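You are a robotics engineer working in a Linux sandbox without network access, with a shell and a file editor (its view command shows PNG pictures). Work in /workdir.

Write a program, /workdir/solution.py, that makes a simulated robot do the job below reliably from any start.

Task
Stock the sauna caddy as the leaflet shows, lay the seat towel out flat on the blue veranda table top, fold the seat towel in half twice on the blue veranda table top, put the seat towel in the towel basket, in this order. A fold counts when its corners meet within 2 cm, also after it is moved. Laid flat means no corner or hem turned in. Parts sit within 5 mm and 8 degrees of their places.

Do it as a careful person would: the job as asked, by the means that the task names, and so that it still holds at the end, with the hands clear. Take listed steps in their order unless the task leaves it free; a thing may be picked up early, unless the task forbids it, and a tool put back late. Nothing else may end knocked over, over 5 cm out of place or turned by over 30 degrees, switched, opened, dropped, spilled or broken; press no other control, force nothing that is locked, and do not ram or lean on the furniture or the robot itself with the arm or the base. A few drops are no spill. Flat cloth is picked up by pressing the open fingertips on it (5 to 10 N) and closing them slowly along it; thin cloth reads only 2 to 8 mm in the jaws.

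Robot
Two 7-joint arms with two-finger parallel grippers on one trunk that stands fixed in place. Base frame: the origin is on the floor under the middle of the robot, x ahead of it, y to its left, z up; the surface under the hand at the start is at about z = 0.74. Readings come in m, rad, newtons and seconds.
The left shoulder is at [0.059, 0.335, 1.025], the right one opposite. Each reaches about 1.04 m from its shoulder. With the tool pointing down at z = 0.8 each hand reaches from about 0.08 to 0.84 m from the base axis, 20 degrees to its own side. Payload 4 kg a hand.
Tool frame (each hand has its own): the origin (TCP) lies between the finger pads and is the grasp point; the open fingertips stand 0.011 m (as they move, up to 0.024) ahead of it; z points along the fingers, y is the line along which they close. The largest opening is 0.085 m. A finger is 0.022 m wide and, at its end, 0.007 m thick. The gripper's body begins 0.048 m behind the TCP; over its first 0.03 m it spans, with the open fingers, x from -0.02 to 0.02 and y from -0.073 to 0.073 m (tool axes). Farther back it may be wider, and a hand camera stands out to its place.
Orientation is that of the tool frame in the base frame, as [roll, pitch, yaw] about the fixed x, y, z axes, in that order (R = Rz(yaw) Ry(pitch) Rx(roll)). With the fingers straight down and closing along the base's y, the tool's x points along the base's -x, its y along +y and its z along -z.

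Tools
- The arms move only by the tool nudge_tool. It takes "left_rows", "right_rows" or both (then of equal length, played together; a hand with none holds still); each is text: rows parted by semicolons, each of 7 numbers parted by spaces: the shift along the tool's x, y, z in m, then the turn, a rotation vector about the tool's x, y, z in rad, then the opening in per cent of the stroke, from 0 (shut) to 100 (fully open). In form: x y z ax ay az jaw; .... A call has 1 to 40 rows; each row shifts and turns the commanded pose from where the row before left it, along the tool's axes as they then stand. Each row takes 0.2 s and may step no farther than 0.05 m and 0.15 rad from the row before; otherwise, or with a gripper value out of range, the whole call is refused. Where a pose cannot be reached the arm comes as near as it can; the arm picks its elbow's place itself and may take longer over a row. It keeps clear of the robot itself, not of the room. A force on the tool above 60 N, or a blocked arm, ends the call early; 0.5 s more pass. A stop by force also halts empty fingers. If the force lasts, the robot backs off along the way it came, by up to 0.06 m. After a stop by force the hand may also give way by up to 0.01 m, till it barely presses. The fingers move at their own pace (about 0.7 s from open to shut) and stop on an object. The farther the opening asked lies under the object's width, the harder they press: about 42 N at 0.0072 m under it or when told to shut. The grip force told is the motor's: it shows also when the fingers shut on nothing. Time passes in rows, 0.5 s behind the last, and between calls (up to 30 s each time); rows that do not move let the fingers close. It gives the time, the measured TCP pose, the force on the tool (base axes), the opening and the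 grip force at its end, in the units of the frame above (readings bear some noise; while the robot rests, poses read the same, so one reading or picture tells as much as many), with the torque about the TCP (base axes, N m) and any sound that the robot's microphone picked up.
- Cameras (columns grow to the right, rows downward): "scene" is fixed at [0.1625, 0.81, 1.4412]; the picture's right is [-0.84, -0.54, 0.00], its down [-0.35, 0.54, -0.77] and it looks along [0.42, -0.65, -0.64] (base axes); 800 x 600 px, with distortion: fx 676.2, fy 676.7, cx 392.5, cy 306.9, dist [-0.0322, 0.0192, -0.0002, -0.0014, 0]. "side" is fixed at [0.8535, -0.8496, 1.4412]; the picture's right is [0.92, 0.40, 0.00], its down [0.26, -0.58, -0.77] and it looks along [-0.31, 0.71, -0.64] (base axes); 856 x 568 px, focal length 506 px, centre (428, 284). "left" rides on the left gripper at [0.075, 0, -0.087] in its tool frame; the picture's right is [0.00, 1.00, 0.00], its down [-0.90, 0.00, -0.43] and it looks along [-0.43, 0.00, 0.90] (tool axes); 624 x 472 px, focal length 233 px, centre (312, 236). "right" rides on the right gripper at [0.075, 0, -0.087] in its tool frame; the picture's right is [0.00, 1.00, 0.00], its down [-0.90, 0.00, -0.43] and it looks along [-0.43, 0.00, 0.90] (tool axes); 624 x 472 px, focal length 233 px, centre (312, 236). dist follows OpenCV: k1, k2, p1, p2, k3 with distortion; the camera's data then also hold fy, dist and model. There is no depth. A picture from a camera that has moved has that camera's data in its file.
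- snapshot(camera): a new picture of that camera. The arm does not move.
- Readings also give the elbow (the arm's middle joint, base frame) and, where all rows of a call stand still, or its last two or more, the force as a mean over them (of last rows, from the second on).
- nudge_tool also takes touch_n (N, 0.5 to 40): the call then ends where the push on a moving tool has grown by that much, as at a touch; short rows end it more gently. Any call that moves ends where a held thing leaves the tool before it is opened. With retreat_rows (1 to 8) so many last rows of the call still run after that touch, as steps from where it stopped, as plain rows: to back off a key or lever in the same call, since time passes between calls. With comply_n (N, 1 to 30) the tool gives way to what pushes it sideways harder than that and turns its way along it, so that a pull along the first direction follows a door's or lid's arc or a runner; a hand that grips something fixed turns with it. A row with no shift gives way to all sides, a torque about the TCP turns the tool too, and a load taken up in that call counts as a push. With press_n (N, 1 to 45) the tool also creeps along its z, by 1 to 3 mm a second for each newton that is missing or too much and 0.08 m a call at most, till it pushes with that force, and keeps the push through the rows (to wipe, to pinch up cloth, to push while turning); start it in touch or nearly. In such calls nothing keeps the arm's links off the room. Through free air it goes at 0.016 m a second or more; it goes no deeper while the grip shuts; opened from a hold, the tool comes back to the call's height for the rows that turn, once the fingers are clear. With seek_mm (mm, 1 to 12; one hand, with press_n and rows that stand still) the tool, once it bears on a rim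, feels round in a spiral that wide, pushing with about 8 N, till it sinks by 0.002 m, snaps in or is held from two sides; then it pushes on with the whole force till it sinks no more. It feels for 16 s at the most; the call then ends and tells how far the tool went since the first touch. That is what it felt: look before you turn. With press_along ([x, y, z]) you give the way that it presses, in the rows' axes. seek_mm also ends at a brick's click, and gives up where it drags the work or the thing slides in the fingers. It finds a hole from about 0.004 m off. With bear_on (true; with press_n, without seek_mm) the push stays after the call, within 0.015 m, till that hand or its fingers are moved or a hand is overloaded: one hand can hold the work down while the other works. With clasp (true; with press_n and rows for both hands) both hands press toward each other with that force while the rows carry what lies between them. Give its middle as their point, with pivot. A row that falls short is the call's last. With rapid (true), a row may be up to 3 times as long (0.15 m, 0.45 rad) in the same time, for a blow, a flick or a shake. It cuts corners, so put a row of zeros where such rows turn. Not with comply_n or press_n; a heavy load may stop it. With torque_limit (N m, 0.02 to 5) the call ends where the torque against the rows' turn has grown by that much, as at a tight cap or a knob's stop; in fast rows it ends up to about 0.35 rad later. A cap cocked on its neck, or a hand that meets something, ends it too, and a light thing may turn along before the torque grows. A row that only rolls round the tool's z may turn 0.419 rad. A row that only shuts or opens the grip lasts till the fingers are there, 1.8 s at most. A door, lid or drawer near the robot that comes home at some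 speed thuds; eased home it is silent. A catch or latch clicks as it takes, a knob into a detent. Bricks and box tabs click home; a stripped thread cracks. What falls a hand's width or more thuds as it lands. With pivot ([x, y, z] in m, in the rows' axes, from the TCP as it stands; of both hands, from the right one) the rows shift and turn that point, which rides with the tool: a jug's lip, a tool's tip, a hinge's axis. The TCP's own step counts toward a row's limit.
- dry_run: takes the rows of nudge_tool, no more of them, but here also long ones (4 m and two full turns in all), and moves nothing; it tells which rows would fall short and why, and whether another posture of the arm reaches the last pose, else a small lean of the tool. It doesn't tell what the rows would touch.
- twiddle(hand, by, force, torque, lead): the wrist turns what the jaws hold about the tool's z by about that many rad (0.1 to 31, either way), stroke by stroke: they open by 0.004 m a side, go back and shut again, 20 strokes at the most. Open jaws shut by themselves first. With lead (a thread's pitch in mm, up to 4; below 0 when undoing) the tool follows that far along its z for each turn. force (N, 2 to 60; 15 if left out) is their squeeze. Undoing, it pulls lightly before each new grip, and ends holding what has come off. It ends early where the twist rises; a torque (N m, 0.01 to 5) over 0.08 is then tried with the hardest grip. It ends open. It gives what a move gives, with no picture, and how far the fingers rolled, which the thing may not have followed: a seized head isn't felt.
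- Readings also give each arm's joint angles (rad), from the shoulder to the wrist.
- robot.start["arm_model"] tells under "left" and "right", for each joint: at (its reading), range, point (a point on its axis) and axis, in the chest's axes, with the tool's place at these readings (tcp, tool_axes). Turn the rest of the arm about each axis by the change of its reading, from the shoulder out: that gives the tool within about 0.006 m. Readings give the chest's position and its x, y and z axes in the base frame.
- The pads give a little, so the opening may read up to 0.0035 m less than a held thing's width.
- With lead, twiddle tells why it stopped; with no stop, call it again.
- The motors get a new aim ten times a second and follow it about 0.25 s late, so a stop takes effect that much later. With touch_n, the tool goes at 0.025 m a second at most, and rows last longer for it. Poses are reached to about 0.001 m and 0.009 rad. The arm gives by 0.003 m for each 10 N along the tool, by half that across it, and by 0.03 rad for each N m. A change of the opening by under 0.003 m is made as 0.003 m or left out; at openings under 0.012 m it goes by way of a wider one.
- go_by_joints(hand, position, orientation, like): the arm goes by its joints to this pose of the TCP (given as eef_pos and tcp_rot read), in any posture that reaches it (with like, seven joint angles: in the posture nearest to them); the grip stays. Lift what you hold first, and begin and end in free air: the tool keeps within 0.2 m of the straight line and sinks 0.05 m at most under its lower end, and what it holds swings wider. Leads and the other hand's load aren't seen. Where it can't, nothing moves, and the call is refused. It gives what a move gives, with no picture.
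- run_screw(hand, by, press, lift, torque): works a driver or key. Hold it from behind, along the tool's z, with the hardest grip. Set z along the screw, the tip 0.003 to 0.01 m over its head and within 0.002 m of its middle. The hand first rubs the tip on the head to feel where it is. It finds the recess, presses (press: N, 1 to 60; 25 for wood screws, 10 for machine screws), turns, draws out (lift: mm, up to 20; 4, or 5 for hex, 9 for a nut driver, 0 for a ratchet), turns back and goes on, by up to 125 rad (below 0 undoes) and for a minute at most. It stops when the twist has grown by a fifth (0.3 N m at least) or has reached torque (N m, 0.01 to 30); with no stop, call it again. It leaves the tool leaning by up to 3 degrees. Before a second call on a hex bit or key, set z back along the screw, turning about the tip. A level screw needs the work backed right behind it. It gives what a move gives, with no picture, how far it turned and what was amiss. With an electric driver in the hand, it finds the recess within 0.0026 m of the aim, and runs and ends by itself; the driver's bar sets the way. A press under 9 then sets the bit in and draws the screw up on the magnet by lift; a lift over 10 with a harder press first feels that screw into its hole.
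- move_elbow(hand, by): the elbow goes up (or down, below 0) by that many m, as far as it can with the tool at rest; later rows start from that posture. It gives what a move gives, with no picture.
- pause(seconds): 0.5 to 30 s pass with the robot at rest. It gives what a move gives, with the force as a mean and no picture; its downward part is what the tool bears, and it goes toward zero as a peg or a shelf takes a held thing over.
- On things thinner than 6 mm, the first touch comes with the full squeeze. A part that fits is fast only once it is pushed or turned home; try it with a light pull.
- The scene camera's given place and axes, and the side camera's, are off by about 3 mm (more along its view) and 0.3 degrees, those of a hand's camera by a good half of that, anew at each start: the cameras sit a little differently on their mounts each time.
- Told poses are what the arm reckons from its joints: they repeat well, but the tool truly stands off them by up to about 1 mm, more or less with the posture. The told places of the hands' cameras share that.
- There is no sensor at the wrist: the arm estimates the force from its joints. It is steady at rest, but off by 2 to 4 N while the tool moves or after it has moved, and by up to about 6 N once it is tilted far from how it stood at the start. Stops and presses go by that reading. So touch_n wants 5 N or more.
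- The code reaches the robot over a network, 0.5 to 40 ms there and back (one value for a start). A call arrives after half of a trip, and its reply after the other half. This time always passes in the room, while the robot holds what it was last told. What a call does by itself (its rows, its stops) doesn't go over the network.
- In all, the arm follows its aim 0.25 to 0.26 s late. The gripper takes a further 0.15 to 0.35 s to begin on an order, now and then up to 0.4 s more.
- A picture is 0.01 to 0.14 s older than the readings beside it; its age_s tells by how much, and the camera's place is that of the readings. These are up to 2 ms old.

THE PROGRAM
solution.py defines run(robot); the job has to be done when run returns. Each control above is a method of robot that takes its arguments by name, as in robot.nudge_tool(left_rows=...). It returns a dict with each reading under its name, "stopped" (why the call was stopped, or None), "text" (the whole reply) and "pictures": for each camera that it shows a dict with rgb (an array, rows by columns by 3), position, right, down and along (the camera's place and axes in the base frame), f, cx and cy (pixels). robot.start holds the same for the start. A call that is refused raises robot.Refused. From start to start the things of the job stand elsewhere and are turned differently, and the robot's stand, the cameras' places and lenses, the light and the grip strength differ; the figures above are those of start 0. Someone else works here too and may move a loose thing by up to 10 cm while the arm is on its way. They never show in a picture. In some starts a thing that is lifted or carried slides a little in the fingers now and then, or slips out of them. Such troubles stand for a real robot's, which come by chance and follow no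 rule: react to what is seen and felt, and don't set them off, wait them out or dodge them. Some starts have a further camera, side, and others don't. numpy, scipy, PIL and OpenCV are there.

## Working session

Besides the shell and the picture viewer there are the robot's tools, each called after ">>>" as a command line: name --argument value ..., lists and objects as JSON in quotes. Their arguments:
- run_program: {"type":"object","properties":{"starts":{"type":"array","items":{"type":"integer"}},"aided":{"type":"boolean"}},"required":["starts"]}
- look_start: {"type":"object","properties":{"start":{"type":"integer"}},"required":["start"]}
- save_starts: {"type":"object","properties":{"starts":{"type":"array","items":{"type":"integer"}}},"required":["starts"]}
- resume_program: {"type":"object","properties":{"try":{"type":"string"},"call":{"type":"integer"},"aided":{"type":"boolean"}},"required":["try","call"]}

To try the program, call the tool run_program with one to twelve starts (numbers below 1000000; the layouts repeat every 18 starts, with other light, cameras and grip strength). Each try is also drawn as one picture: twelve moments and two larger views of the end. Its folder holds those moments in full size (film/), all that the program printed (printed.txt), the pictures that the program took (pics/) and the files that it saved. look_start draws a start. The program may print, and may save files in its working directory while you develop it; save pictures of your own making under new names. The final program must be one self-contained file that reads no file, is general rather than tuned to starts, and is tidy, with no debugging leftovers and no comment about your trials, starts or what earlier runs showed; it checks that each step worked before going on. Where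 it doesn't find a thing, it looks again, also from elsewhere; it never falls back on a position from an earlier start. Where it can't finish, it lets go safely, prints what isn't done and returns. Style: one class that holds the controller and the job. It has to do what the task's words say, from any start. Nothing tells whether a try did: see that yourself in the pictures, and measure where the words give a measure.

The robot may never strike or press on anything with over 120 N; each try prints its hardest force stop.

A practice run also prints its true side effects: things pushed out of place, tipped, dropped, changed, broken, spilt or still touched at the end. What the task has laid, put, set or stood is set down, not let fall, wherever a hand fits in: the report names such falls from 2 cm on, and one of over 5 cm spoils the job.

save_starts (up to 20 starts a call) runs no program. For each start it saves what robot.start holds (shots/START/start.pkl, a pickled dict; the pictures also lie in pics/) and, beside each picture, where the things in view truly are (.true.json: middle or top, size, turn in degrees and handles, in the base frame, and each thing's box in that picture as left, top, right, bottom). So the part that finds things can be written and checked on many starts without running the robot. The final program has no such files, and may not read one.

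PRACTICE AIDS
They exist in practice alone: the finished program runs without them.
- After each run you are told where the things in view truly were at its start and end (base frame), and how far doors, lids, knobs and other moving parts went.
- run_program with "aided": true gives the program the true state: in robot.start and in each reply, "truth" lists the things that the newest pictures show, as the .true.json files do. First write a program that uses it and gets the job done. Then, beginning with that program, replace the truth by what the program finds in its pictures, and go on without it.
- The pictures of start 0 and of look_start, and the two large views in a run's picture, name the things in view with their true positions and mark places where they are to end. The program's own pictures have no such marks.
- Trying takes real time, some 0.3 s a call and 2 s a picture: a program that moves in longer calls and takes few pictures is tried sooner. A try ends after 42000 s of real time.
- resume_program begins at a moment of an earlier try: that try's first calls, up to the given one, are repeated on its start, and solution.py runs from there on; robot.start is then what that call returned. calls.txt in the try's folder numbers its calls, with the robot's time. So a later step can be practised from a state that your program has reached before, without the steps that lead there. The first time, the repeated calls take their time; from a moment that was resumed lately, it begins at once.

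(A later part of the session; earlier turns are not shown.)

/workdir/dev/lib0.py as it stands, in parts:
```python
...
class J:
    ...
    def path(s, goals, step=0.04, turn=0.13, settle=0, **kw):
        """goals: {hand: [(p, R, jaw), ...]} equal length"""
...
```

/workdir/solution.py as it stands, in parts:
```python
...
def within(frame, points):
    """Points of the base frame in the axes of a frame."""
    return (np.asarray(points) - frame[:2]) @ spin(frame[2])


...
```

>>> run_program --starts '[156,157,158,159,160,161,162,163,164,165]'

```text
start 156: the program ran to its end; ended at 661 s after 316 calls; force stops 0; side effects: none; picture: runs/170_start156/film.png
truly, at the start (base frame, m): sauna caddy middle [0.467, 0.405, 0.751], turned -106.0 degrees; brown scent bottle middle [0.365, 0.054, 0.785], turned -21.0 degrees; green scent bottle middle [0.593, 0.131, 0.785], turned -97.0 degrees; grey scent bottle middle [0.605, 0.192, 0.785], turned -51.0 degrees; foot balm pot middle [0.309, 0.153, 0.766], turned 176.0 degrees; round yellow soap middle [0.596, 0.03, 0.758], turned 32.0 degrees; round bath brush middle [0.281, 0.073, 0.773], turned -104.0 degrees; berry cordial can middle [0.476, 0.241, 0.786], turned 92.0 degrees; berry cordial can middle [0.479, 0.103, 0.786], turned 64.0 degrees; seat towel middle [0.396, -0.065, 0.759], its own corners [[0.406, 0.04, 0.741], [0.461, -0.108, 0.741], [0.342, -0.18, 0.742], [0.297, -0.013, 0.756]], 27% lying open; blue veranda table top top [0.57, 0.0, 0.74], turned -90.0 degrees; towel basket top [0.498, -0.392, 0.745], turned -77.0 degrees; sauna caddy leaflet middle [0.773, 0.359, 0.873], turned -89.0 degrees; towel basket middle [0.498, -0.392, 0.76], turned -77.0 degrees
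truly, at the end (base frame, m): sauna caddy middle [0.467, 0.405, 0.751], turned -106.0 degrees; brown scent bottle middle [0.517, 0.428, 0.793], turned -58.0 degrees; green scent bottle middle [0.498, 0.36, 0.793], turned -37.0 degrees; grey scent bottle middle [0.444, 0.447, 0.793], turned -51.0 degrees; foot balm pot middle [0.424, 0.379, 0.774], turned -176.0 degrees; round yellow soap middle [0.369, 0.468, 0.766], turned 33.0 degrees; round bath brush middle [0.351, 0.4, 0.781], turned -104.0 degrees; berry cordial can middle [0.572, 0.339, 0.794], turned -5.0 degrees; berry cordial can middle [0.592, 0.407, 0.794], turned 64.0 degrees; seat towel middle [0.505, -0.394, 0.748], its own corners [[0.423, -0.493, 0.751], [0.423, -0.494, 0.746], [0.42, -0.496, 0.748], [0.422, -0.494, 0.749]], 26% lying open; blue veranda table top top [0.57, 0.0, 0.74], turned -90.0 degrees; towel basket top [0.498, -0.392, 0.745], turned -77.0 degrees; towel basket middle [0.498, -0.392, 0.76], turned -77.0 degrees

start 157: the program ran to its end; ended at 691 s after 327 calls; force stops 0; side effects: none; picture: runs/170_start157/film.png
truly, at the start (base frame, m): sauna caddy middle [0.469, 0.4, 0.751], turned -133.0 degrees; brown scent bottle middle [0.507, 0.04, 0.785], turned 161.0 degrees; green scent bottle middle [0.582, 0.121, 0.785], turned 81.0 degrees; grey scent bottle middle [0.321, 0.067, 0.785], turned -54.0 degrees; foot balm pot middle [0.421, 0.08, 0.766], turned 163.0 degrees; round yellow soap middle [0.677, -0.012, 0.758], turned 124.0 degrees; round bath brush middle [0.423, 0.152, 0.773], turned -106.0 degrees; berry cordial can middle [0.507, 0.168, 0.786], turned 170.0 degrees; berry cordial can middle [0.59, 0.054, 0.786], turned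 -85.0 degrees; seat towel middle [0.446, -0.115, 0.759], its own corners [[0.456, -0.01, 0.741], [0.511, -0.158, 0.741], [0.392, -0.23, 0.742], [0.347, -0.063, 0.756]], 27% lying open; blue veranda table top top [0.62, -0.05, 0.74], turned -90.0 degrees; towel basket top [0.441, -0.391, 0.745], turned -91.0 degrees; sauna caddy leaflet middle [0.825, 0.271, 0.873], turned -86.0 degrees; towel basket middle [0.441, -0.391, 0.76], turned -91.0 degrees
truly, at the end (base frame, m): sauna caddy middle [0.469, 0.4, 0.751], turned -133.0 degrees; brown scent bottle middle [0.527, 0.396, 0.793], turned 175.0 degrees; green scent bottle middle [0.477, 0.345, 0.793], turned 6.0 degrees; grey scent bottle middle [0.47, 0.448, 0.793], turned -46.0 degrees; foot balm pot middle [0.42, 0.397, 0.774], turned -174.0 degrees; round yellow soap middle [0.412, 0.501, 0.766], turned 123.0 degrees; round bath brush middle [0.364, 0.449, 0.781], turned -106.0 degrees; berry cordial can middle [0.582, 0.343, 0.794], turned 170.0 degrees; berry cordial can middle [0.534, 0.292, 0.794], turned -86.0 degrees; seat towel middle [0.45, -0.393, 0.748], its own corners [[0.343, -0.471, 0.748], [0.343, -0.469, 0.751], [0.357, -0.472, 0.752], [0.342, -0.474, 0.746]], 25% lying open; blue veranda table top top [0.62, -0.05, 0.74], turned -90.0 degrees; towel basket top [0.441, -0.391, 0.745], turned -91.0 degrees; towel basket middle [0.441, -0.391, 0.76], turned -91.0 degrees

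start 158: the program ran to its end; ended at 623 s after 300 calls; force stops 0; side effects: none; picture: runs/170_start158/film.png
truly, at the start (base frame, m): sauna caddy middle [0.52, 0.503, 0.751], turned -80.0 degrees; brown scent bottle middle [0.558, 0.367, 0.785], turned -152.0 degrees; green scent bottle middle [0.593, 0.263, 0.785], turned 4.0 degrees; grey scent bottle middle [0.652, 0.175, 0.785], turned 31.0 degrees; foot balm pot middle [0.509, 0.163, 0.766], turned 122.0 degrees; round yellow soap middle [0.37, 0.152, 0.758], turned 22.0 degrees; round bath brush middle [0.489, 0.252, 0.773], turned -124.0 degrees; berry cordial can middle [0.578, 0.078, 0.786], turned -172.0 degrees; berry cordial can middle [0.694, 0.085, 0.786], turned 26.0 degrees; seat towel middle [0.446, -0.015, 0.759], its own corners [[0.456, 0.09, 0.741], [0.511, -0.058, 0.741], [0.392, -0.13, 0.742], [0.347, 0.037, 0.756]], 27% lying open; blue veranda table top top [0.62, 0.05, 0.74], turned -90.0 degrees; towel basket top [0.586, -0.29, 0.745], turned -92.0 degrees; towel basket middle [0.586, -0.29, 0.76], turned -92.0 degrees
truly, at the end (base frame, m): sauna caddy middle [0.52, 0.503, 0.751], turned -80.0 degrees; brown scent bottle middle [0.555, 0.546, 0.793], turned -136.0 degrees; green scent bottle middle [0.567, 0.476, 0.793], turned -79.0 degrees; grey scent bottle middle [0.479, 0.533, 0.793], turned 31.0 degrees; foot balm pot middle [0.491, 0.463, 0.774], turned 114.0 degrees; round yellow soap middle [0.404, 0.52, 0.766], turned 23.0 degrees; round bath brush middle [0.415, 0.451, 0.781], turned -123.0 degrees; berry cordial can middle [0.632, 0.56, 0.794], turned -167.0 degrees; berry cordial can middle [0.644, 0.49, 0.794], turned -27.0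 degrees; seat towel middle [0.59, -0.292, 0.749], its own corners [[0.477, -0.367, 0.75], [0.485, -0.365, 0.748], [0.485, -0.363, 0.746], [0.489, -0.371, 0.752]], 26% lying open; blue veranda table top top [0.62, 0.05, 0.74], turned -90.0 degrees; towel basket top [0.586, -0.29, 0.745], turned -92.0 degrees; towel basket middle [0.586, -0.29, 0.76], turned -92.0 degrees

start 159: the program ran to its end; ended at 881 s after 397 calls; force stops 0; side effects: none; picture: runs/170_start159/film.png
truly, at the start (base frame, m): sauna caddy middle [0.575, 0.432, 0.751], turned 130.0 degrees; brown scent bottle middle [0.452, 0.006, 0.785], turned 74.0 degrees; green scent bottle middle [0.684, -0.064, 0.785], turned 176.0 degrees; grey scent bottle middle [0.457, 0.066, 0.785], turned 70.0 degrees; foot balm pot middle [0.464, 0.151, 0.766], turned 89.0 degrees; round yellow soap middle [0.558, 0.054, 0.758], turned -31.0 degrees; round bath brush middle [0.597, 0.216, 0.773], turned -114.0 degrees; berry cordial can middle [0.685, 0.188, 0.786], turned -30.0 degrees; berry cordial can middle [0.657, 0.086, 0.786], turned -31.0 degrees; seat towel middle [0.546, -0.115, 0.759], its own corners [[0.556, -0.01, 0.741], [0.611, -0.158, 0.741], [0.492, -0.23, 0.742], [0.447, -0.064, 0.756]], 27% lying open; blue veranda table top top [0.72, -0.05, 0.74], turned -90.0 degrees; towel basket top [0.59, -0.401, 0.745], turned -96.0 degrees; sauna caddy leaflet middle [0.884, 0.228, 0.873], turned -94.0 degrees; towel basket middle [0.59, -0.401, 0.76], turned -96.0 degrees
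truly, at the end (base frame, m): sauna caddy middle [0.575, 0.432, 0.751], turned 130.0 degrees; brown scent bottle middle [0.565, 0.378, 0.793], turned 81.0 degrees; green scent bottle middle [0.52, 0.43, 0.793], turned 138.0 degrees; grey scent bottle middle [0.624, 0.427, 0.793], turned 129.0 degrees; foot balm pot middle [0.578, 0.48, 0.774], turned 105.0 degrees; round yellow soap middle [0.683, 0.477, 0.766], turned -31.0 degrees; round bath brush middle [0.637, 0.53, 0.781], turned -114.0 degrees; berry cordial can middle [0.461, 0.381, 0.794], turned 50.0 degrees; berry cordial can middle [0.507, 0.326, 0.794], turned -31.0 degrees; seat towel middle [0.584, -0.398, 0.749], its own corners [[0.483, -0.475, 0.754], [0.485, -0.48, 0.746], [0.482, -0.476, 0.747], [0.483, -0.478, 0.748]], 26% lying open; blue veranda table top top [0.72, -0.05, 0.74], turned -90.0 degrees; towel basket top [0.59, -0.401, 0.745], turned -96.0 degrees; towel basket middle [0.59, -0.401, 0.76], turned -96.0 degrees

start 160: the program ran to its end; ended at 832 s after 368 calls; force stops 0; side effects: none; picture: runs/170_start160/film.png
truly, at the start (base frame, m): sauna caddy middle [0.445, 0.461, 0.751], turned 91.0 degrees; brown scent bottle middle [0.456, 0.207, 0.785], turned 43.0 degrees; green scent bottle middle [0.512, 0.143, 0.785], turned -25.0 degrees; grey scent bottle middle [0.45, 0.066, 0.785], turned 73.0 degrees; foot balm pot middle [0.329, 0.278, 0.766], turned -107.0 degrees; round yellow soap middle [0.31, 0.101, 0.758], turned -97.0 degrees; round bath brush middle [0.378, 0.155, 0.773], turned 1.0 degrees; berry cordial can middle [0.502, 0.325, 0.786], turned 176.0 degrees; berry cordial can middle [0.656, -0.008, 0.786], turned 9.0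 degrees; seat towel middle [0.396, -0.115, 0.759], its own corners [[0.406, -0.01, 0.741], [0.461, -0.158, 0.741], [0.342, -0.23, 0.742], [0.297, -0.063, 0.756]], 27% lying open; blue veranda table top top [0.57, -0.05, 0.74], turned -90.0 degrees; towel basket top [0.459, -0.416, 0.745], turned -84.0 degrees; sauna caddy leaflet middle [0.762, 0.265, 0.873], turned -91.0 degrees; towel basket middle [0.459, -0.416, 0.76], turned -84.0 degrees
truly, at the end (base frame, m): sauna caddy middle [0.445, 0.461, 0.751], turned 91.0 degrees; brown scent bottle middle [0.402, 0.428, 0.793], turned 58.0 degrees; green scent bottle middle [0.402, 0.497, 0.793], turned -78.0 degrees; grey scent bottle middle [0.48, 0.428, 0.793], turned 73.0 degrees; foot balm pot middle [0.479, 0.499, 0.774], turned -108.0 degrees; round yellow soap middle [0.556, 0.428, 0.766], turned -97.0 degrees; round bath brush middle [0.555, 0.499, 0.781], turned 1.0 degrees; berry cordial can middle [0.325, 0.495, 0.794], turned -177.0 degrees; berry cordial can middle [0.325, 0.424, 0.794], turned 9.0 degrees; seat towel middle [0.464, -0.417, 0.749], its own corners [[0.368, -0.507, 0.752], [0.368, -0.507, 0.75], [0.369, -0.503, 0.746], [0.374, -0.505, 0.753]], 26% lying open; blue veranda table top top [0.57, -0.05, 0.74], turned -90.0 degrees; towel basket top [0.459, -0.416, 0.745], turned -84.0 degrees; towel basket middle [0.459, -0.416, 0.76], turned -84.0 degrees

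start 161: the program ran to its end; ended at 800 s after 370 calls; force stops 0; side effects: none; picture: runs/170_start161/film.png
truly, at the start (base frame, m): sauna caddy middle [0.523, 0.588, 0.751], turned -42.0 degrees; brown scent bottle middle [0.484, 0.236, 0.785], turned -7.0 degrees; green scent bottle middle [0.391, 0.305, 0.785], turned -174.0 degrees; grey scent bottle middle [0.727, 0.197, 0.785], turned 174.0 degrees; foot balm pot middle [0.331, 0.305, 0.766], turned 97.0 degrees; round yellow soap middle [0.309, 0.443, 0.758], turned 16.0 degrees; round bath brush middle [0.616, 0.156, 0.773], turned -148.0 degrees; berry cordial can middle [0.655, 0.353, 0.786], turned 85.0 degrees; berry cordial can middle [0.567, 0.246, 0.786], turned 96.0 degrees; seat towel middle [0.446, 0.035, 0.759], its own corners [[0.456, 0.14, 0.741], [0.511, -0.008, 0.741], [0.392, -0.08, 0.742], [0.347, 0.087, 0.756]], 27% lying open; blue veranda table top top [0.62, 0.1, 0.74], turned -90.0 degrees; towel basket top [0.48, -0.276, 0.745], turned -75.0 degrees; sauna caddy leaflet middle [0.833, 0.481, 0.873], turned -86.0 degrees; towel basket middle [0.48, -0.276, 0.76], turned -75.0 degrees
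truly, at the end (base frame, m): sauna caddy middle [0.523, 0.588, 0.751], turned -42.0 degrees; brown scent bottle middle [0.527, 0.643, 0.793], turned 8.0 degrees; green scent bottle middle [0.58, 0.596, 0.793], turned 103.0 degrees; grey scent bottle middle [0.475, 0.586, 0.793], turned 174.0 degrees; foot balm pot middle [0.527, 0.538, 0.774], turned 97.0 degrees; round yellow soap middle [0.424, 0.529, 0.766], turned 16.0 degrees; round bath brush middle [0.476, 0.482, 0.781], turned -148.0 degrees; berry cordial can middle [0.577, 0.701, 0.794], turned 86.0 degrees; berry cordial can middle [0.63, 0.655, 0.794], turned 42.0 degrees; seat towel middle [0.485, -0.279, 0.749], its own corners [[0.401, -0.385, 0.749], [0.404, -0.381, 0.748], [0.401, -0.38, 0.746], [0.409, -0.382, 0.751]], 26% lying open; blue veranda table top top [0.62, 0.1, 0.74], turned -90.0 degrees; towel basket top [0.48, -0.277, 0.745], turned -75.0 degrees; towel basket middle [0.48, -0.277, 0.76], turned -75.0 degrees

start 162: the program ran to its end; ended at 844 s after 385 calls; force stops 0; side effects: none; picture: runs/170_start162/film.png
truly, at the start (base frame, m): sauna caddy middle [0.624, 0.397, 0.751], turned -97.0 degrees; brown scent bottle middle [0.557, 0.236, 0.785], turned -179.0 degrees; green scent bottle middle [0.739, 0.134, 0.785], turned -42.0 degrees; grey scent bottle middle [0.589, 0.069, 0.785], turned 160.0 degrees; foot balm pot middle [0.453, 0.125, 0.766], turned 87.0 degrees; round yellow soap middle [0.47, -0.024, 0.758], turned 64.0 degrees; round bath brush middle [0.493, 0.202, 0.773], turned 22.0 degrees; berry cordial can middle [0.609, 0.159, 0.786], turned -103.0 degrees; berry cordial can middle [0.716, 0.054, 0.786], turned 119.0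 degrees; seat towel middle [0.546, -0.115, 0.759], its own corners [[0.556, -0.01, 0.741], [0.611, -0.158, 0.741], [0.492, -0.231, 0.742], [0.447, -0.064, 0.756]], 27% lying open; blue veranda table top top [0.72, -0.05, 0.74], turned -90.0 degrees; towel basket top [0.595, -0.42, 0.745], turned -90.0 degrees; towel basket middle [0.595, -0.42, 0.76], turned -90.0 degrees
truly, at the end (base frame, m): sauna caddy middle [0.624, 0.397, 0.751], turned -97.0 degrees; brown scent bottle middle [0.672, 0.428, 0.793], turned -142.0 degrees; green scent bottle middle [0.661, 0.359, 0.793], turned 3.0 degrees; grey scent bottle middle [0.593, 0.437, 0.793], turned 159.0 degrees; foot balm pot middle [0.586, 0.368, 0.774], turned 85.0 degrees; round yellow soap middle [0.518, 0.446, 0.766], turned 65.0 degrees; round bath brush middle [0.509, 0.376, 0.781], turned 23.0 degrees; berry cordial can middle [0.738, 0.347, 0.794], turned -102.0 degrees; berry cordial can middle [0.747, 0.418, 0.794], turned 119.0 degrees; seat towel middle [0.602, -0.425, 0.748], its own corners [[0.506, -0.505, 0.756], [0.498, -0.502, 0.75], [0.494, -0.503, 0.754], [0.497, -0.501, 0.755]], 27% lying open; blue veranda table top top [0.72, -0.05, 0.74], turned -90.0 degrees; towel basket top [0.595, -0.42, 0.745], turned -90.0 degrees; towel basket middle [0.595, -0.42, 0.76], turned -90.0 degrees

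start 163: the program ran to its end; ended at 552 s after 280 calls; force stops 0; side effects: none; picture: runs/170_start163/film.png
truly, at the start (base frame, m): sauna caddy middle [0.561, 0.389, 0.751], turned -28.0 degrees; brown scent bottle middle [0.429, -0.008, 0.785], turned 22.0 degrees; green scent bottle middle [0.731, 0.097, 0.785], turned 148.0 degrees; grey scent bottle middle [0.512, 0.037, 0.785], turned -38.0 degrees; foot balm pot middle [0.36, 0.183, 0.766], turned 151.0 degrees; round yellow soap middle [0.372, 0.062, 0.758], turned -112.0 degrees; round bath brush middle [0.584, 0.117, 0.773], turned 130.0 degrees; berry cordial can middle [0.466, 0.115, 0.786], turned -96.0 degrees; berry cordial can middle [0.605, 0.026, 0.786], turned -14.0 degrees; seat towel middle [0.496, -0.165, 0.759], its own corners [[0.506, -0.06, 0.741], [0.561, -0.208, 0.741], [0.442, -0.281, 0.742], [0.397, -0.114, 0.756]], 27% lying open; blue veranda table top top [0.67, -0.1, 0.74], turned -90.0 degrees; towel basket top [0.617, -0.441, 0.745], turned -89.0 degrees; towel basket middle [0.617, -0.441, 0.76], turned -89.0 degrees; sauna caddy leaflet middle [0.898, 0.173, 0.873], turned -88.0 degrees
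truly, at the end (base frame, m): sauna caddy middle [0.561, 0.389, 0.751], turned -28.0 degrees; brown scent bottle middle [0.551, 0.445, 0.793], turned 51.0 degrees; green scent bottle middle [0.612, 0.411, 0.793], turned 58.0 degrees; grey scent bottle middle [0.514, 0.375, 0.793], turned -38.0 degrees; foot balm pot middle [0.576, 0.342, 0.774], turned 151.0 degrees; round yellow soap middle [0.478, 0.308, 0.766], turned -112.0 degrees; round bath brush middle [0.54, 0.274, 0.781], turned 130.0 degrees; berry cordial can middle [0.587, 0.512, 0.794], turned -97.0 degrees; berry cordial can middle [0.649, 0.48, 0.794], turned -14.0 degrees; seat towel middle [0.618, -0.44, 0.749], its own corners [[0.523, -0.528, 0.751], [0.524, -0.53, 0.746], [0.519, -0.531, 0.747], [0.524, -0.526, 0.749]], 26% lying open; blue veranda table top top [0.67, -0.1, 0.74], turned -90.0 degrees; towel basket top [0.617, -0.441, 0.745], turned -89.0 degrees

start 164: the program ran to its end; ended at 730 s after 336 calls; force stops 0; side effects: none; picture: runs/170_start164/film.png
truly, at the start (base frame, m): sauna caddy middle [0.458, 0.451, 0.751], turned -72.0 degrees; brown scent bottle middle [0.56, 0.113, 0.785], turned 12.0 degrees; green scent bottle middle [0.623, 0.137, 0.785], turned -70.0 degrees; grey scent bottle middle [0.398, 0.045, 0.785], turned -65.0 degrees; foot balm pot middle [0.278, 0.171, 0.766], turned 80.0 degrees; round yellow soap middle [0.312, 0.008, 0.758], turned 90.0 degrees; round bath brush middle [0.351, 0.142, 0.773], turned 159.0 degrees; berry cordial can middle [0.452, 0.179, 0.786], turned 37.0 degrees; berry cordial can middle [0.546, 0.035, 0.786], turned 141.0 degrees; seat towel middle [0.396, -0.115, 0.759], its own corners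 [[0.406, -0.01, 0.741], [0.461, -0.158, 0.741], [0.342, -0.23, 0.742], [0.297, -0.063, 0.756]], 27% lying open; blue veranda table top top [0.57, -0.05, 0.74], turned -90.0 degrees; towel basket top [0.52, -0.409, 0.745], turned -95.0 degrees; sauna caddy leaflet middle [0.767, 0.287, 0.873], turned -89.0 degrees; towel basket middle [0.52, -0.409, 0.76], turned -95.0 degrees
truly, at the end (base frame, m): sauna caddy middle [0.458, 0.451, 0.751], turned -72.0 degrees; brown scent bottle middle [0.488, 0.497, 0.793], turned 27.0 degrees; green scent bottle middle [0.511, 0.431, 0.793], turned -78.0 degrees; grey scent bottle middle [0.414, 0.473, 0.793], turned -27.0 degrees; foot balm pot middle [0.435, 0.406, 0.774], turned 88.0 degrees; round yellow soap middle [0.342, 0.451, 0.766], turned 89.0 degrees; round bath brush middle [0.363, 0.383, 0.781], turned 159.0 degrees; berry cordial can middle [0.562, 0.521, 0.794], turned 37.0 degrees; berry cordial can middle [0.583, 0.455, 0.794], turned 50.0 degrees; seat towel middle [0.523, -0.408, 0.749], its own corners [[0.409, -0.477, 0.748], [0.415, -0.475, 0.747], [0.413, -0.473, 0.746], [0.416, -0.481, 0.752]], 26% lying open; blue veranda table top top [0.57, -0.05, 0.74], turned -90.0 degrees; towel basket top [0.52, -0.409, 0.745], turned -95.0 degrees; towel basket middle [0.52, -0.409, 0.76], turned -95.0 degrees

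start 165: the program ran to its end; ended at 738 s after 346 calls; force stops 0; side effects: none; picture: runs/170_start165/film.png
truly, at the start (base frame, m): sauna caddy middle [0.473, 0.561, 0.751], turned 115.0 degrees; brown scent bottle middle [0.479, 0.303, 0.785], turned 155.0 degrees; green scent bottle middle [0.588, 0.142, 0.785], turned 103.0 degrees; grey scent bottle middle [0.608, 0.213, 0.785], turned -35.0 degrees; foot balm pot middle [0.351, 0.342, 0.766], turned 102.0 degrees; round yellow soap middle [0.411, 0.202, 0.758], turned -47.0 degrees; round bath brush middle [0.508, 0.208, 0.773], turned 154.0 degrees; berry cordial can middle [0.285, 0.179, 0.786], turned 116.0 degrees; berry cordial can middle [0.569, 0.308, 0.786], turned 21.0 degrees; seat towel middle [0.446, 0.035, 0.759], its own corners [[0.456, 0.14, 0.741], [0.511, -0.008, 0.741], [0.392, -0.08, 0.742], [0.347, 0.087, 0.756]], 27% lying open; blue veranda table top top [0.62, 0.1, 0.74], turned -90.0 degrees; towel basket top [0.465, -0.278, 0.745], turned -90.0 degrees; sauna caddy leaflet middle [0.825, 0.49, 0.873], turned -81.0 degrees; towel basket middle [0.465, -0.278, 0.76], turned -90.0 degrees
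truly, at the end (base frame, m): sauna caddy middle [0.473, 0.561, 0.751], turned 115.0 degrees; brown scent bottle middle [0.447, 0.51, 0.793], turned 170.0 degrees; green scent bottle middle [0.419, 0.575, 0.793], turned 43.0 degrees; grey scent bottle middle [0.518, 0.544, 0.793], turned -28.0 degrees; foot balm pot middle [0.489, 0.607, 0.774], turned 103.0 degrees; round yellow soap middle [0.588, 0.576, 0.766], turned -47.0 degrees; round bath brush middle [0.558, 0.638, 0.781], turned 160.0 degrees; berry cordial can middle [0.349, 0.541, 0.794], turned 78.0 degrees; berry cordial can middle [0.378, 0.478, 0.794], turned 21.0 degrees; seat towel middle [0.47, -0.281, 0.748], its own corners [[0.367, -0.358, 0.75], [0.364, -0.362, 0.748], [0.365, -0.361, 0.746], [0.369, -0.356, 0.751]], 26% lying open; blue veranda table top top [0.62, 0.1, 0.74], turned -90.0 degrees; towel basket top [0.465, -0.278, 0.745], turned -90.0 degrees; towel basket middle [0.465, -0.278, 0.76], turned -90.0 degrees
```

```bash
cd /workdir; ls runs/170_start156; wc -c runs/170_start*/printed.txt; cat > /tmp/m.py <<'EOF'
import numpy as np, sys
sys.path.insert(0,'/workdir')
from scipy.spatial.distance import pdist
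C={156:[[0.423,-0.493,0.751],[0.423,-0.494,0.746],[0.42,-0.496,0.748],[0.422,-0.494,0.749]],
157:[[0.343,-0.471,0.748],[0.343,-0.469,0.751],[0.357,-0.472,0.752],[0.342,-0.474,0.746]],
158:[[0.477,-0.367,0.75],[0.485,-0.365,0.748],[0.485,-0.363,0.746],[0.489,-0.371,0.752]],
159:[[0.483,-0.475,0.754],[0.485,-0.48,0.746],[0.482,-0.476,0.747],[0.483,-0.478,0.748]],
160:[[0.368,-0.507,0.752],[0.368,-0.507,0.75],[0.369,-0.503,0.746],[0.374,-0.505,0.753]],
161:[[0.401,-0.385,0.749],[0.404,-0.381,0.748],[0.401,-0.38,0.746],[0.409,-0.382,0.751]],
162:[[0.506,-0.505,0.756],[0.498,-0.502,0.75],[0.494,-0.503,0.754],[0.497,-0.501,0.755]],
163:[[0.523,-0.528,0.751],[0.524,-0.53,0.746],[0.519,-0.531,0.747],[0.524,-0.526,0.749]],
164:[[0.409,-0.477,0.748],[0.415,-0.475,0.747],[0.413,-0.473,0.746],[0.416,-0.481,0.752]],
165:[[0.367,-0.358,0.75],[0.364,-0.362,0.748],[0.365,-0.361,0.746],[0.369,-0.356,0.751]]}
# caddy x y turn; brown green grey pot soap brush can can
P={156:((.467,.405,-106),[(.517,.428),(.498,.36),(.444,.447),(.424,.379),(.369,.468),(.351,.4),(.572,.339),(.592,.407)]),
157:((.469,.4,-133),[(.527,.396),(.477,.345),(.47,.448),(.42,.397),(.412,.501),(.364,.449),(.582,.343),(.534,.292)]),
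158:((.52,.503,-80),[(.555,.546),(.567,.476),(.479,.533),(.491,.463),(.404,.52),(.415,.451),(.632,.56),(.644,.49)]),
159:((.575,.432,130),[(.565,.378),(.52,.43),(.624,.427),(.578,.48),(.683,.477),(.637,.53),(.461,.381),(.507,.326)]),
160:((.445,.461,91),[(.402,.428),(.402,.497),(.48,.428),(.479,.499),(.556,.428),(.555,.499),(.325,.495),(.325,.424)]),
161:((.523,.588,-42),[(.527,.643),(.58,.596),(.475,.586),(.527,.538),(.424,.529),(.476,.482),(.577,.701),(.63,.655)]),
162:((.624,.397,-97),[(.672,.428),(.661,.359),(.593,.437),(.586,.368),(.518,.446),(.509,.376),(.738,.347),(.747,.418)]),
163:((.561,.389,-28),[(.551,.445),(.612,.411),(.514,.375),(.576,.342),(.478,.308),(.54,.274),(.587,.512),(.649,.48)]),
164:((.458,.451,-72),[(.488,.497),(.511,.431),(.414,.473),(.435,.406),(.342,.451),(.363,.383),(.562,.521),(.583,.455)]),
165:((.473,.561,115),[(.447,.51),(.419,.575),(.518,.544),(.489,.607),(.588,.576),(.558,.638),(.349,.541),(.378,.478)])}
import solution as S
H={p.name:p.hole for p in S.PARTS}
for s,c in C.items():
    c=np.array(c); (x,y,t),pp=P[s]; fr=np.array([x,y,np.radians(t)]); loc=S.within(fr,np.array(pp))
    e=[np.linalg.norm(l-H[n]) for l,n in zip(loc,['brown bottle','green bottle','grey bottle','balm pot','soap','brush'])]
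    e+=[min(np.linalg.norm(l-H[n]) for n in('first can','second can')) for l in loc[6:]]
    print(s,'corners mm',round(1000*pdist(c).max(),1),'worst part mm',round(1000*max(e),1))
EOF
python3 /tmp/m.py; grep -il "thud" runs/170_start*/calls.txt; head -5 runs/170_start156/calls.txt; cat dev/lastp.py; cat dev/lasts.py
```

```text
calls.txt
film
film.png
pics
printed.txt
solution.py
0 runs/170_start156/printed.txt
0 runs/170_start157/printed.txt
0 runs/170_start158/printed.txt
0 runs/170_start159/printed.txt
0 runs/170_start160/printed.txt
0 runs/170_start161/printed.txt
0 runs/170_start162/printed.txt
0 runs/170_start163/printed.txt
0 runs/170_start164/printed.txt
0 runs/170_start165/printed.txt
0 total
156 corners mm 5.2 worst part mm 2.0
157 corners mm 16.3 worst part mm 2.7
158 corners mm 12.8 worst part mm 2.5
159 corners mm 9.6 worst part mm 2.5
160 corners mm 8.8 worst part mm 2.8
161 corners mm 9.6 worst part mm 2.3
162 corners mm 12.3 worst part mm 2.4
163 corners mm 7.3 worst part mm 1.8
164 corners mm 10.4 worst part mm 1.9
165 corners mm 8.4 worst part mm 2.1
1 1.8 s go_by_joints
2 2.7 s nudge_tool
3 4.1 s go_by_joints
4 5.6 s nudge_tool
5 5.6 s snapshot
import sys, json, glob, os, numpy as np, cv2
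sys.path.insert(0,'/workdir')
import importlib.util
spec = importlib.util.spec_from_file_location('sol','/workdir/dev/solution_162.py'); S = importlib.util.module_from_spec(spec); spec.loader.exec_module(S)
def load(p):
    d = json.load(open(p[:-4]+'.json')); rgb = cv2.imread(p)[..., ::-1].astype(np.float32)/255
    return d, rgb
def rect(p, centre=None, half=0.15, cell=0.00075, z=0.75):
    d, rgb = load(p)
    pos = np.array(d['position']); R = np.array([d[k] for k in ('right','down','along')])
    def samp(c, half, cell):
        xs = np.arange(half, -half, -cell)
        g = np.stack(np.meshgrid(c[0]+xs, c[1]+xs, indexing='ij'), -1)
        P = np.dstack([g, np.full(g.shape[:2], z)]) - pos
        q = P @ R.T
        u = (d['f']*q[...,0]/q[...,2]+d['cx']-.5).astype(np.float32); v=(d['f']*q[...,1]/q[...,2]+d['cy']-.5).astype(np.float32)
        return g, cv2.remap(rgb, u, v, cv2.INTER_CUBIC)
    if centre is None:
        g, im = samp(pos[:2]+(0.08,0), 0.25, 0.002)
        l = np.log(im.clip(0)+.02); red = (l[...,0]-l[...,1] > 0.55) & (l[...,2]-l[...,1] > -0.2)
        centre = (np.percentile(g[red],3,axis=0)+np.percentile(g[red],97,axis=0))/2 if red.sum()>20 else pos[:2]
    return (samp(centre, half, cell)[1].clip(0,1)*255).astype(np.uint8)[..., ::-1].copy()
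if __name__ == '__main__':
    rows=[]
    run = sys.argv[1]
    for s in sys.argv[2:]:
        ps = sorted(glob.glob(f'/workdir/runs/{run}_start{s}/pics/*.png'), key=lambda p:int(os.path.basename(p).split('_')[0]))
        row=[]
        for k,h in ((-7,.25),(-4,.15),(-2,.15),(-1,.15)):
            im = rect(ps[k], half=h, cell=h/200); im=im[:400,:400].copy(); cv2.putText(im, f'{s} {os.path.basename(ps[k])}', (5,15), 0, .5, (255,255,255)); row.append(im)
        rows.append(np.hstack(row))
    cv2.imwrite('/workdir/v/a.png', np.vstack(rows))
import sys, glob, os, json, numpy as np, cv2
from lastp import rect
run=sys.argv[1]; ims=[]
for s in sys.argv[2:]:
    ps = sorted(glob.glob(f'/workdir/runs/{run}_start{s}/pics/*.png'), key=lambda p:int(os.path.basename(p).split('_')[0]))
    first = [i for i,p in enumerate(ps) if 'right' in p and i>8][0]
    for p in ps[first+2:]:
        d=json.load(open(p[:-4]+'.json'))
        if d['position'][2] < 1.0: continue
        im=rect(p,half=.3,cell=.6/180)[:180,:180].copy(); cv2.putText(im,s+' '+os.path.basename(p)[:5],(2,12),0,.4,(255,255,255)); ims.append(im)
    while len(ims)%10: ims.append(0*ims[0])
cv2.imwrite('/workdir/v/a.png', np.vstack([np.hstack(ims[i:i+10]) for i in range(0,len(ims),10)]))
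```

View /workdir/runs/170_start162/film.png

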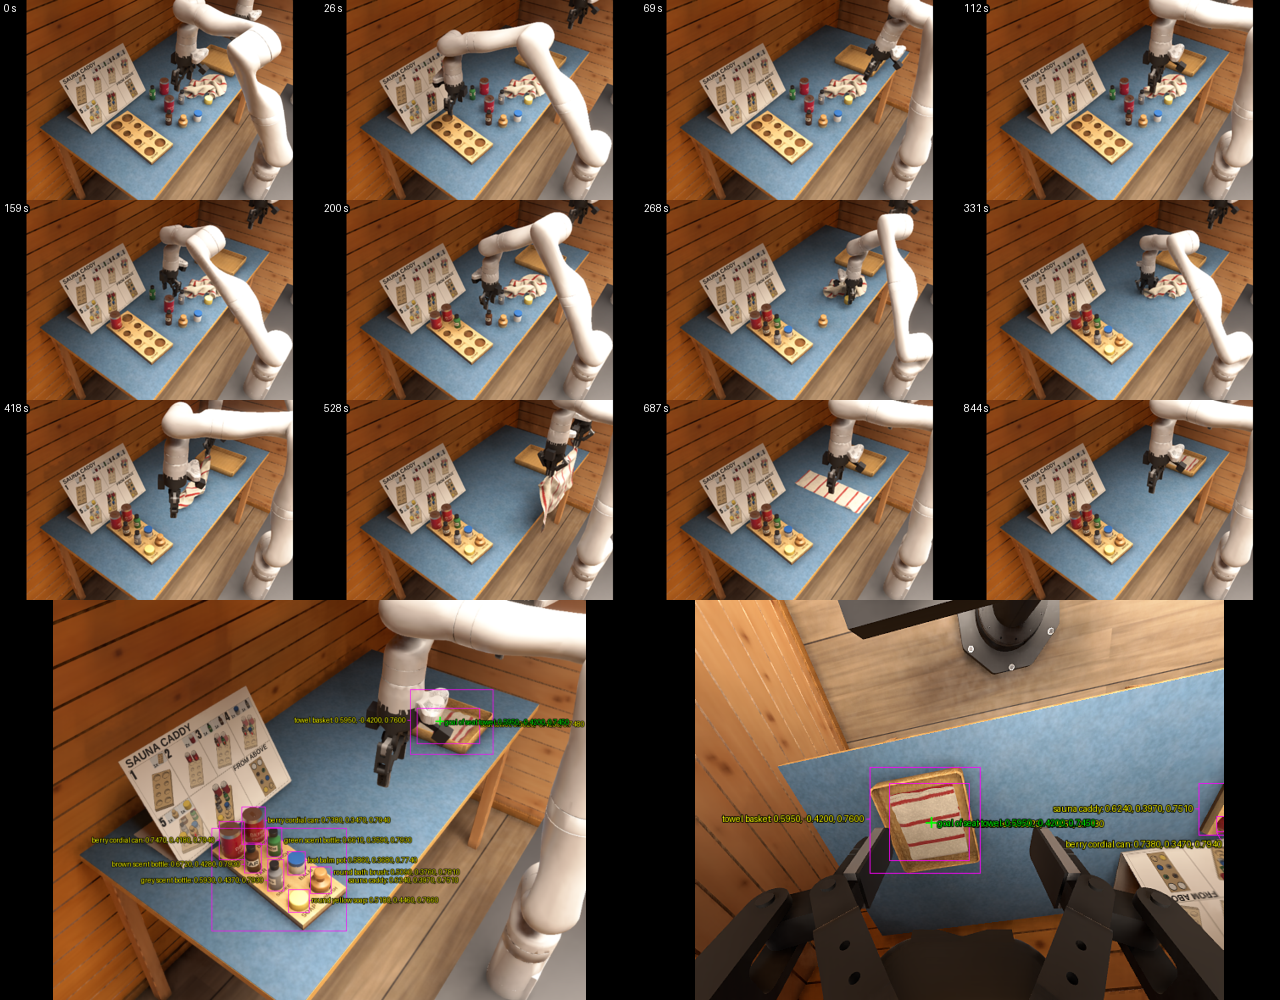

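```bash
cd /workdir/dev; python3 lasts.py 170 156 157 158 159 160 && cp ../v/a.png ../v/seq1.png; python3 lasts.py 170 161 162 163 164 165 && cp ../v/a.png ../v/seq2.png; python3 -c "
import cv2
for n in ('seq1','seq2'): print(cv2.imread('/workdir/v/'+n+'.png').shape)"; for s in 156 157 158 159 160 161 162 163 164 165; do echo -n "$s: "; python3 - <<EOF
import glob,os
ps=sorted(glob.glob('/workdir/runs/170_start$s/pics/*.png'),key=lambda p:int(os.path.basename(p).split('_')[0]))
first=[i for i,p in enumerate(ps) if 'right' in os.path.basename(p) and i>8][0]
print('caddy pictures',len([p for p in ps[:first] if not os.path.basename(p).startswith('000')]),'towel pictures',len(ps)-first)
EOF
done; cut -d' ' -f4- ../runs/170_start*/calls.txt | sort | uniq -c | sort -rn | head
```

```text
(1800, 1800, 3)
(1620, 1800, 3)
156: caddy pictures 40 towel pictures 18
157: caddy pictures 40 towel pictures 19
158: caddy pictures 40 towel pictures 23
159: caddy pictures 52 towel pictures 20
160: caddy pictures 40 towel pictures 21
161: caddy pictures 40 towel pictures 21
162: caddy pictures 52 towel pictures 20
163: caddy pictures 40 towel pictures 16
164: caddy pictures 40 towel pictures 19
165: caddy pictures 40 towel pictures 22
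   2741 nudge_tool
    623 snapshot
     61 go_by_joints
```

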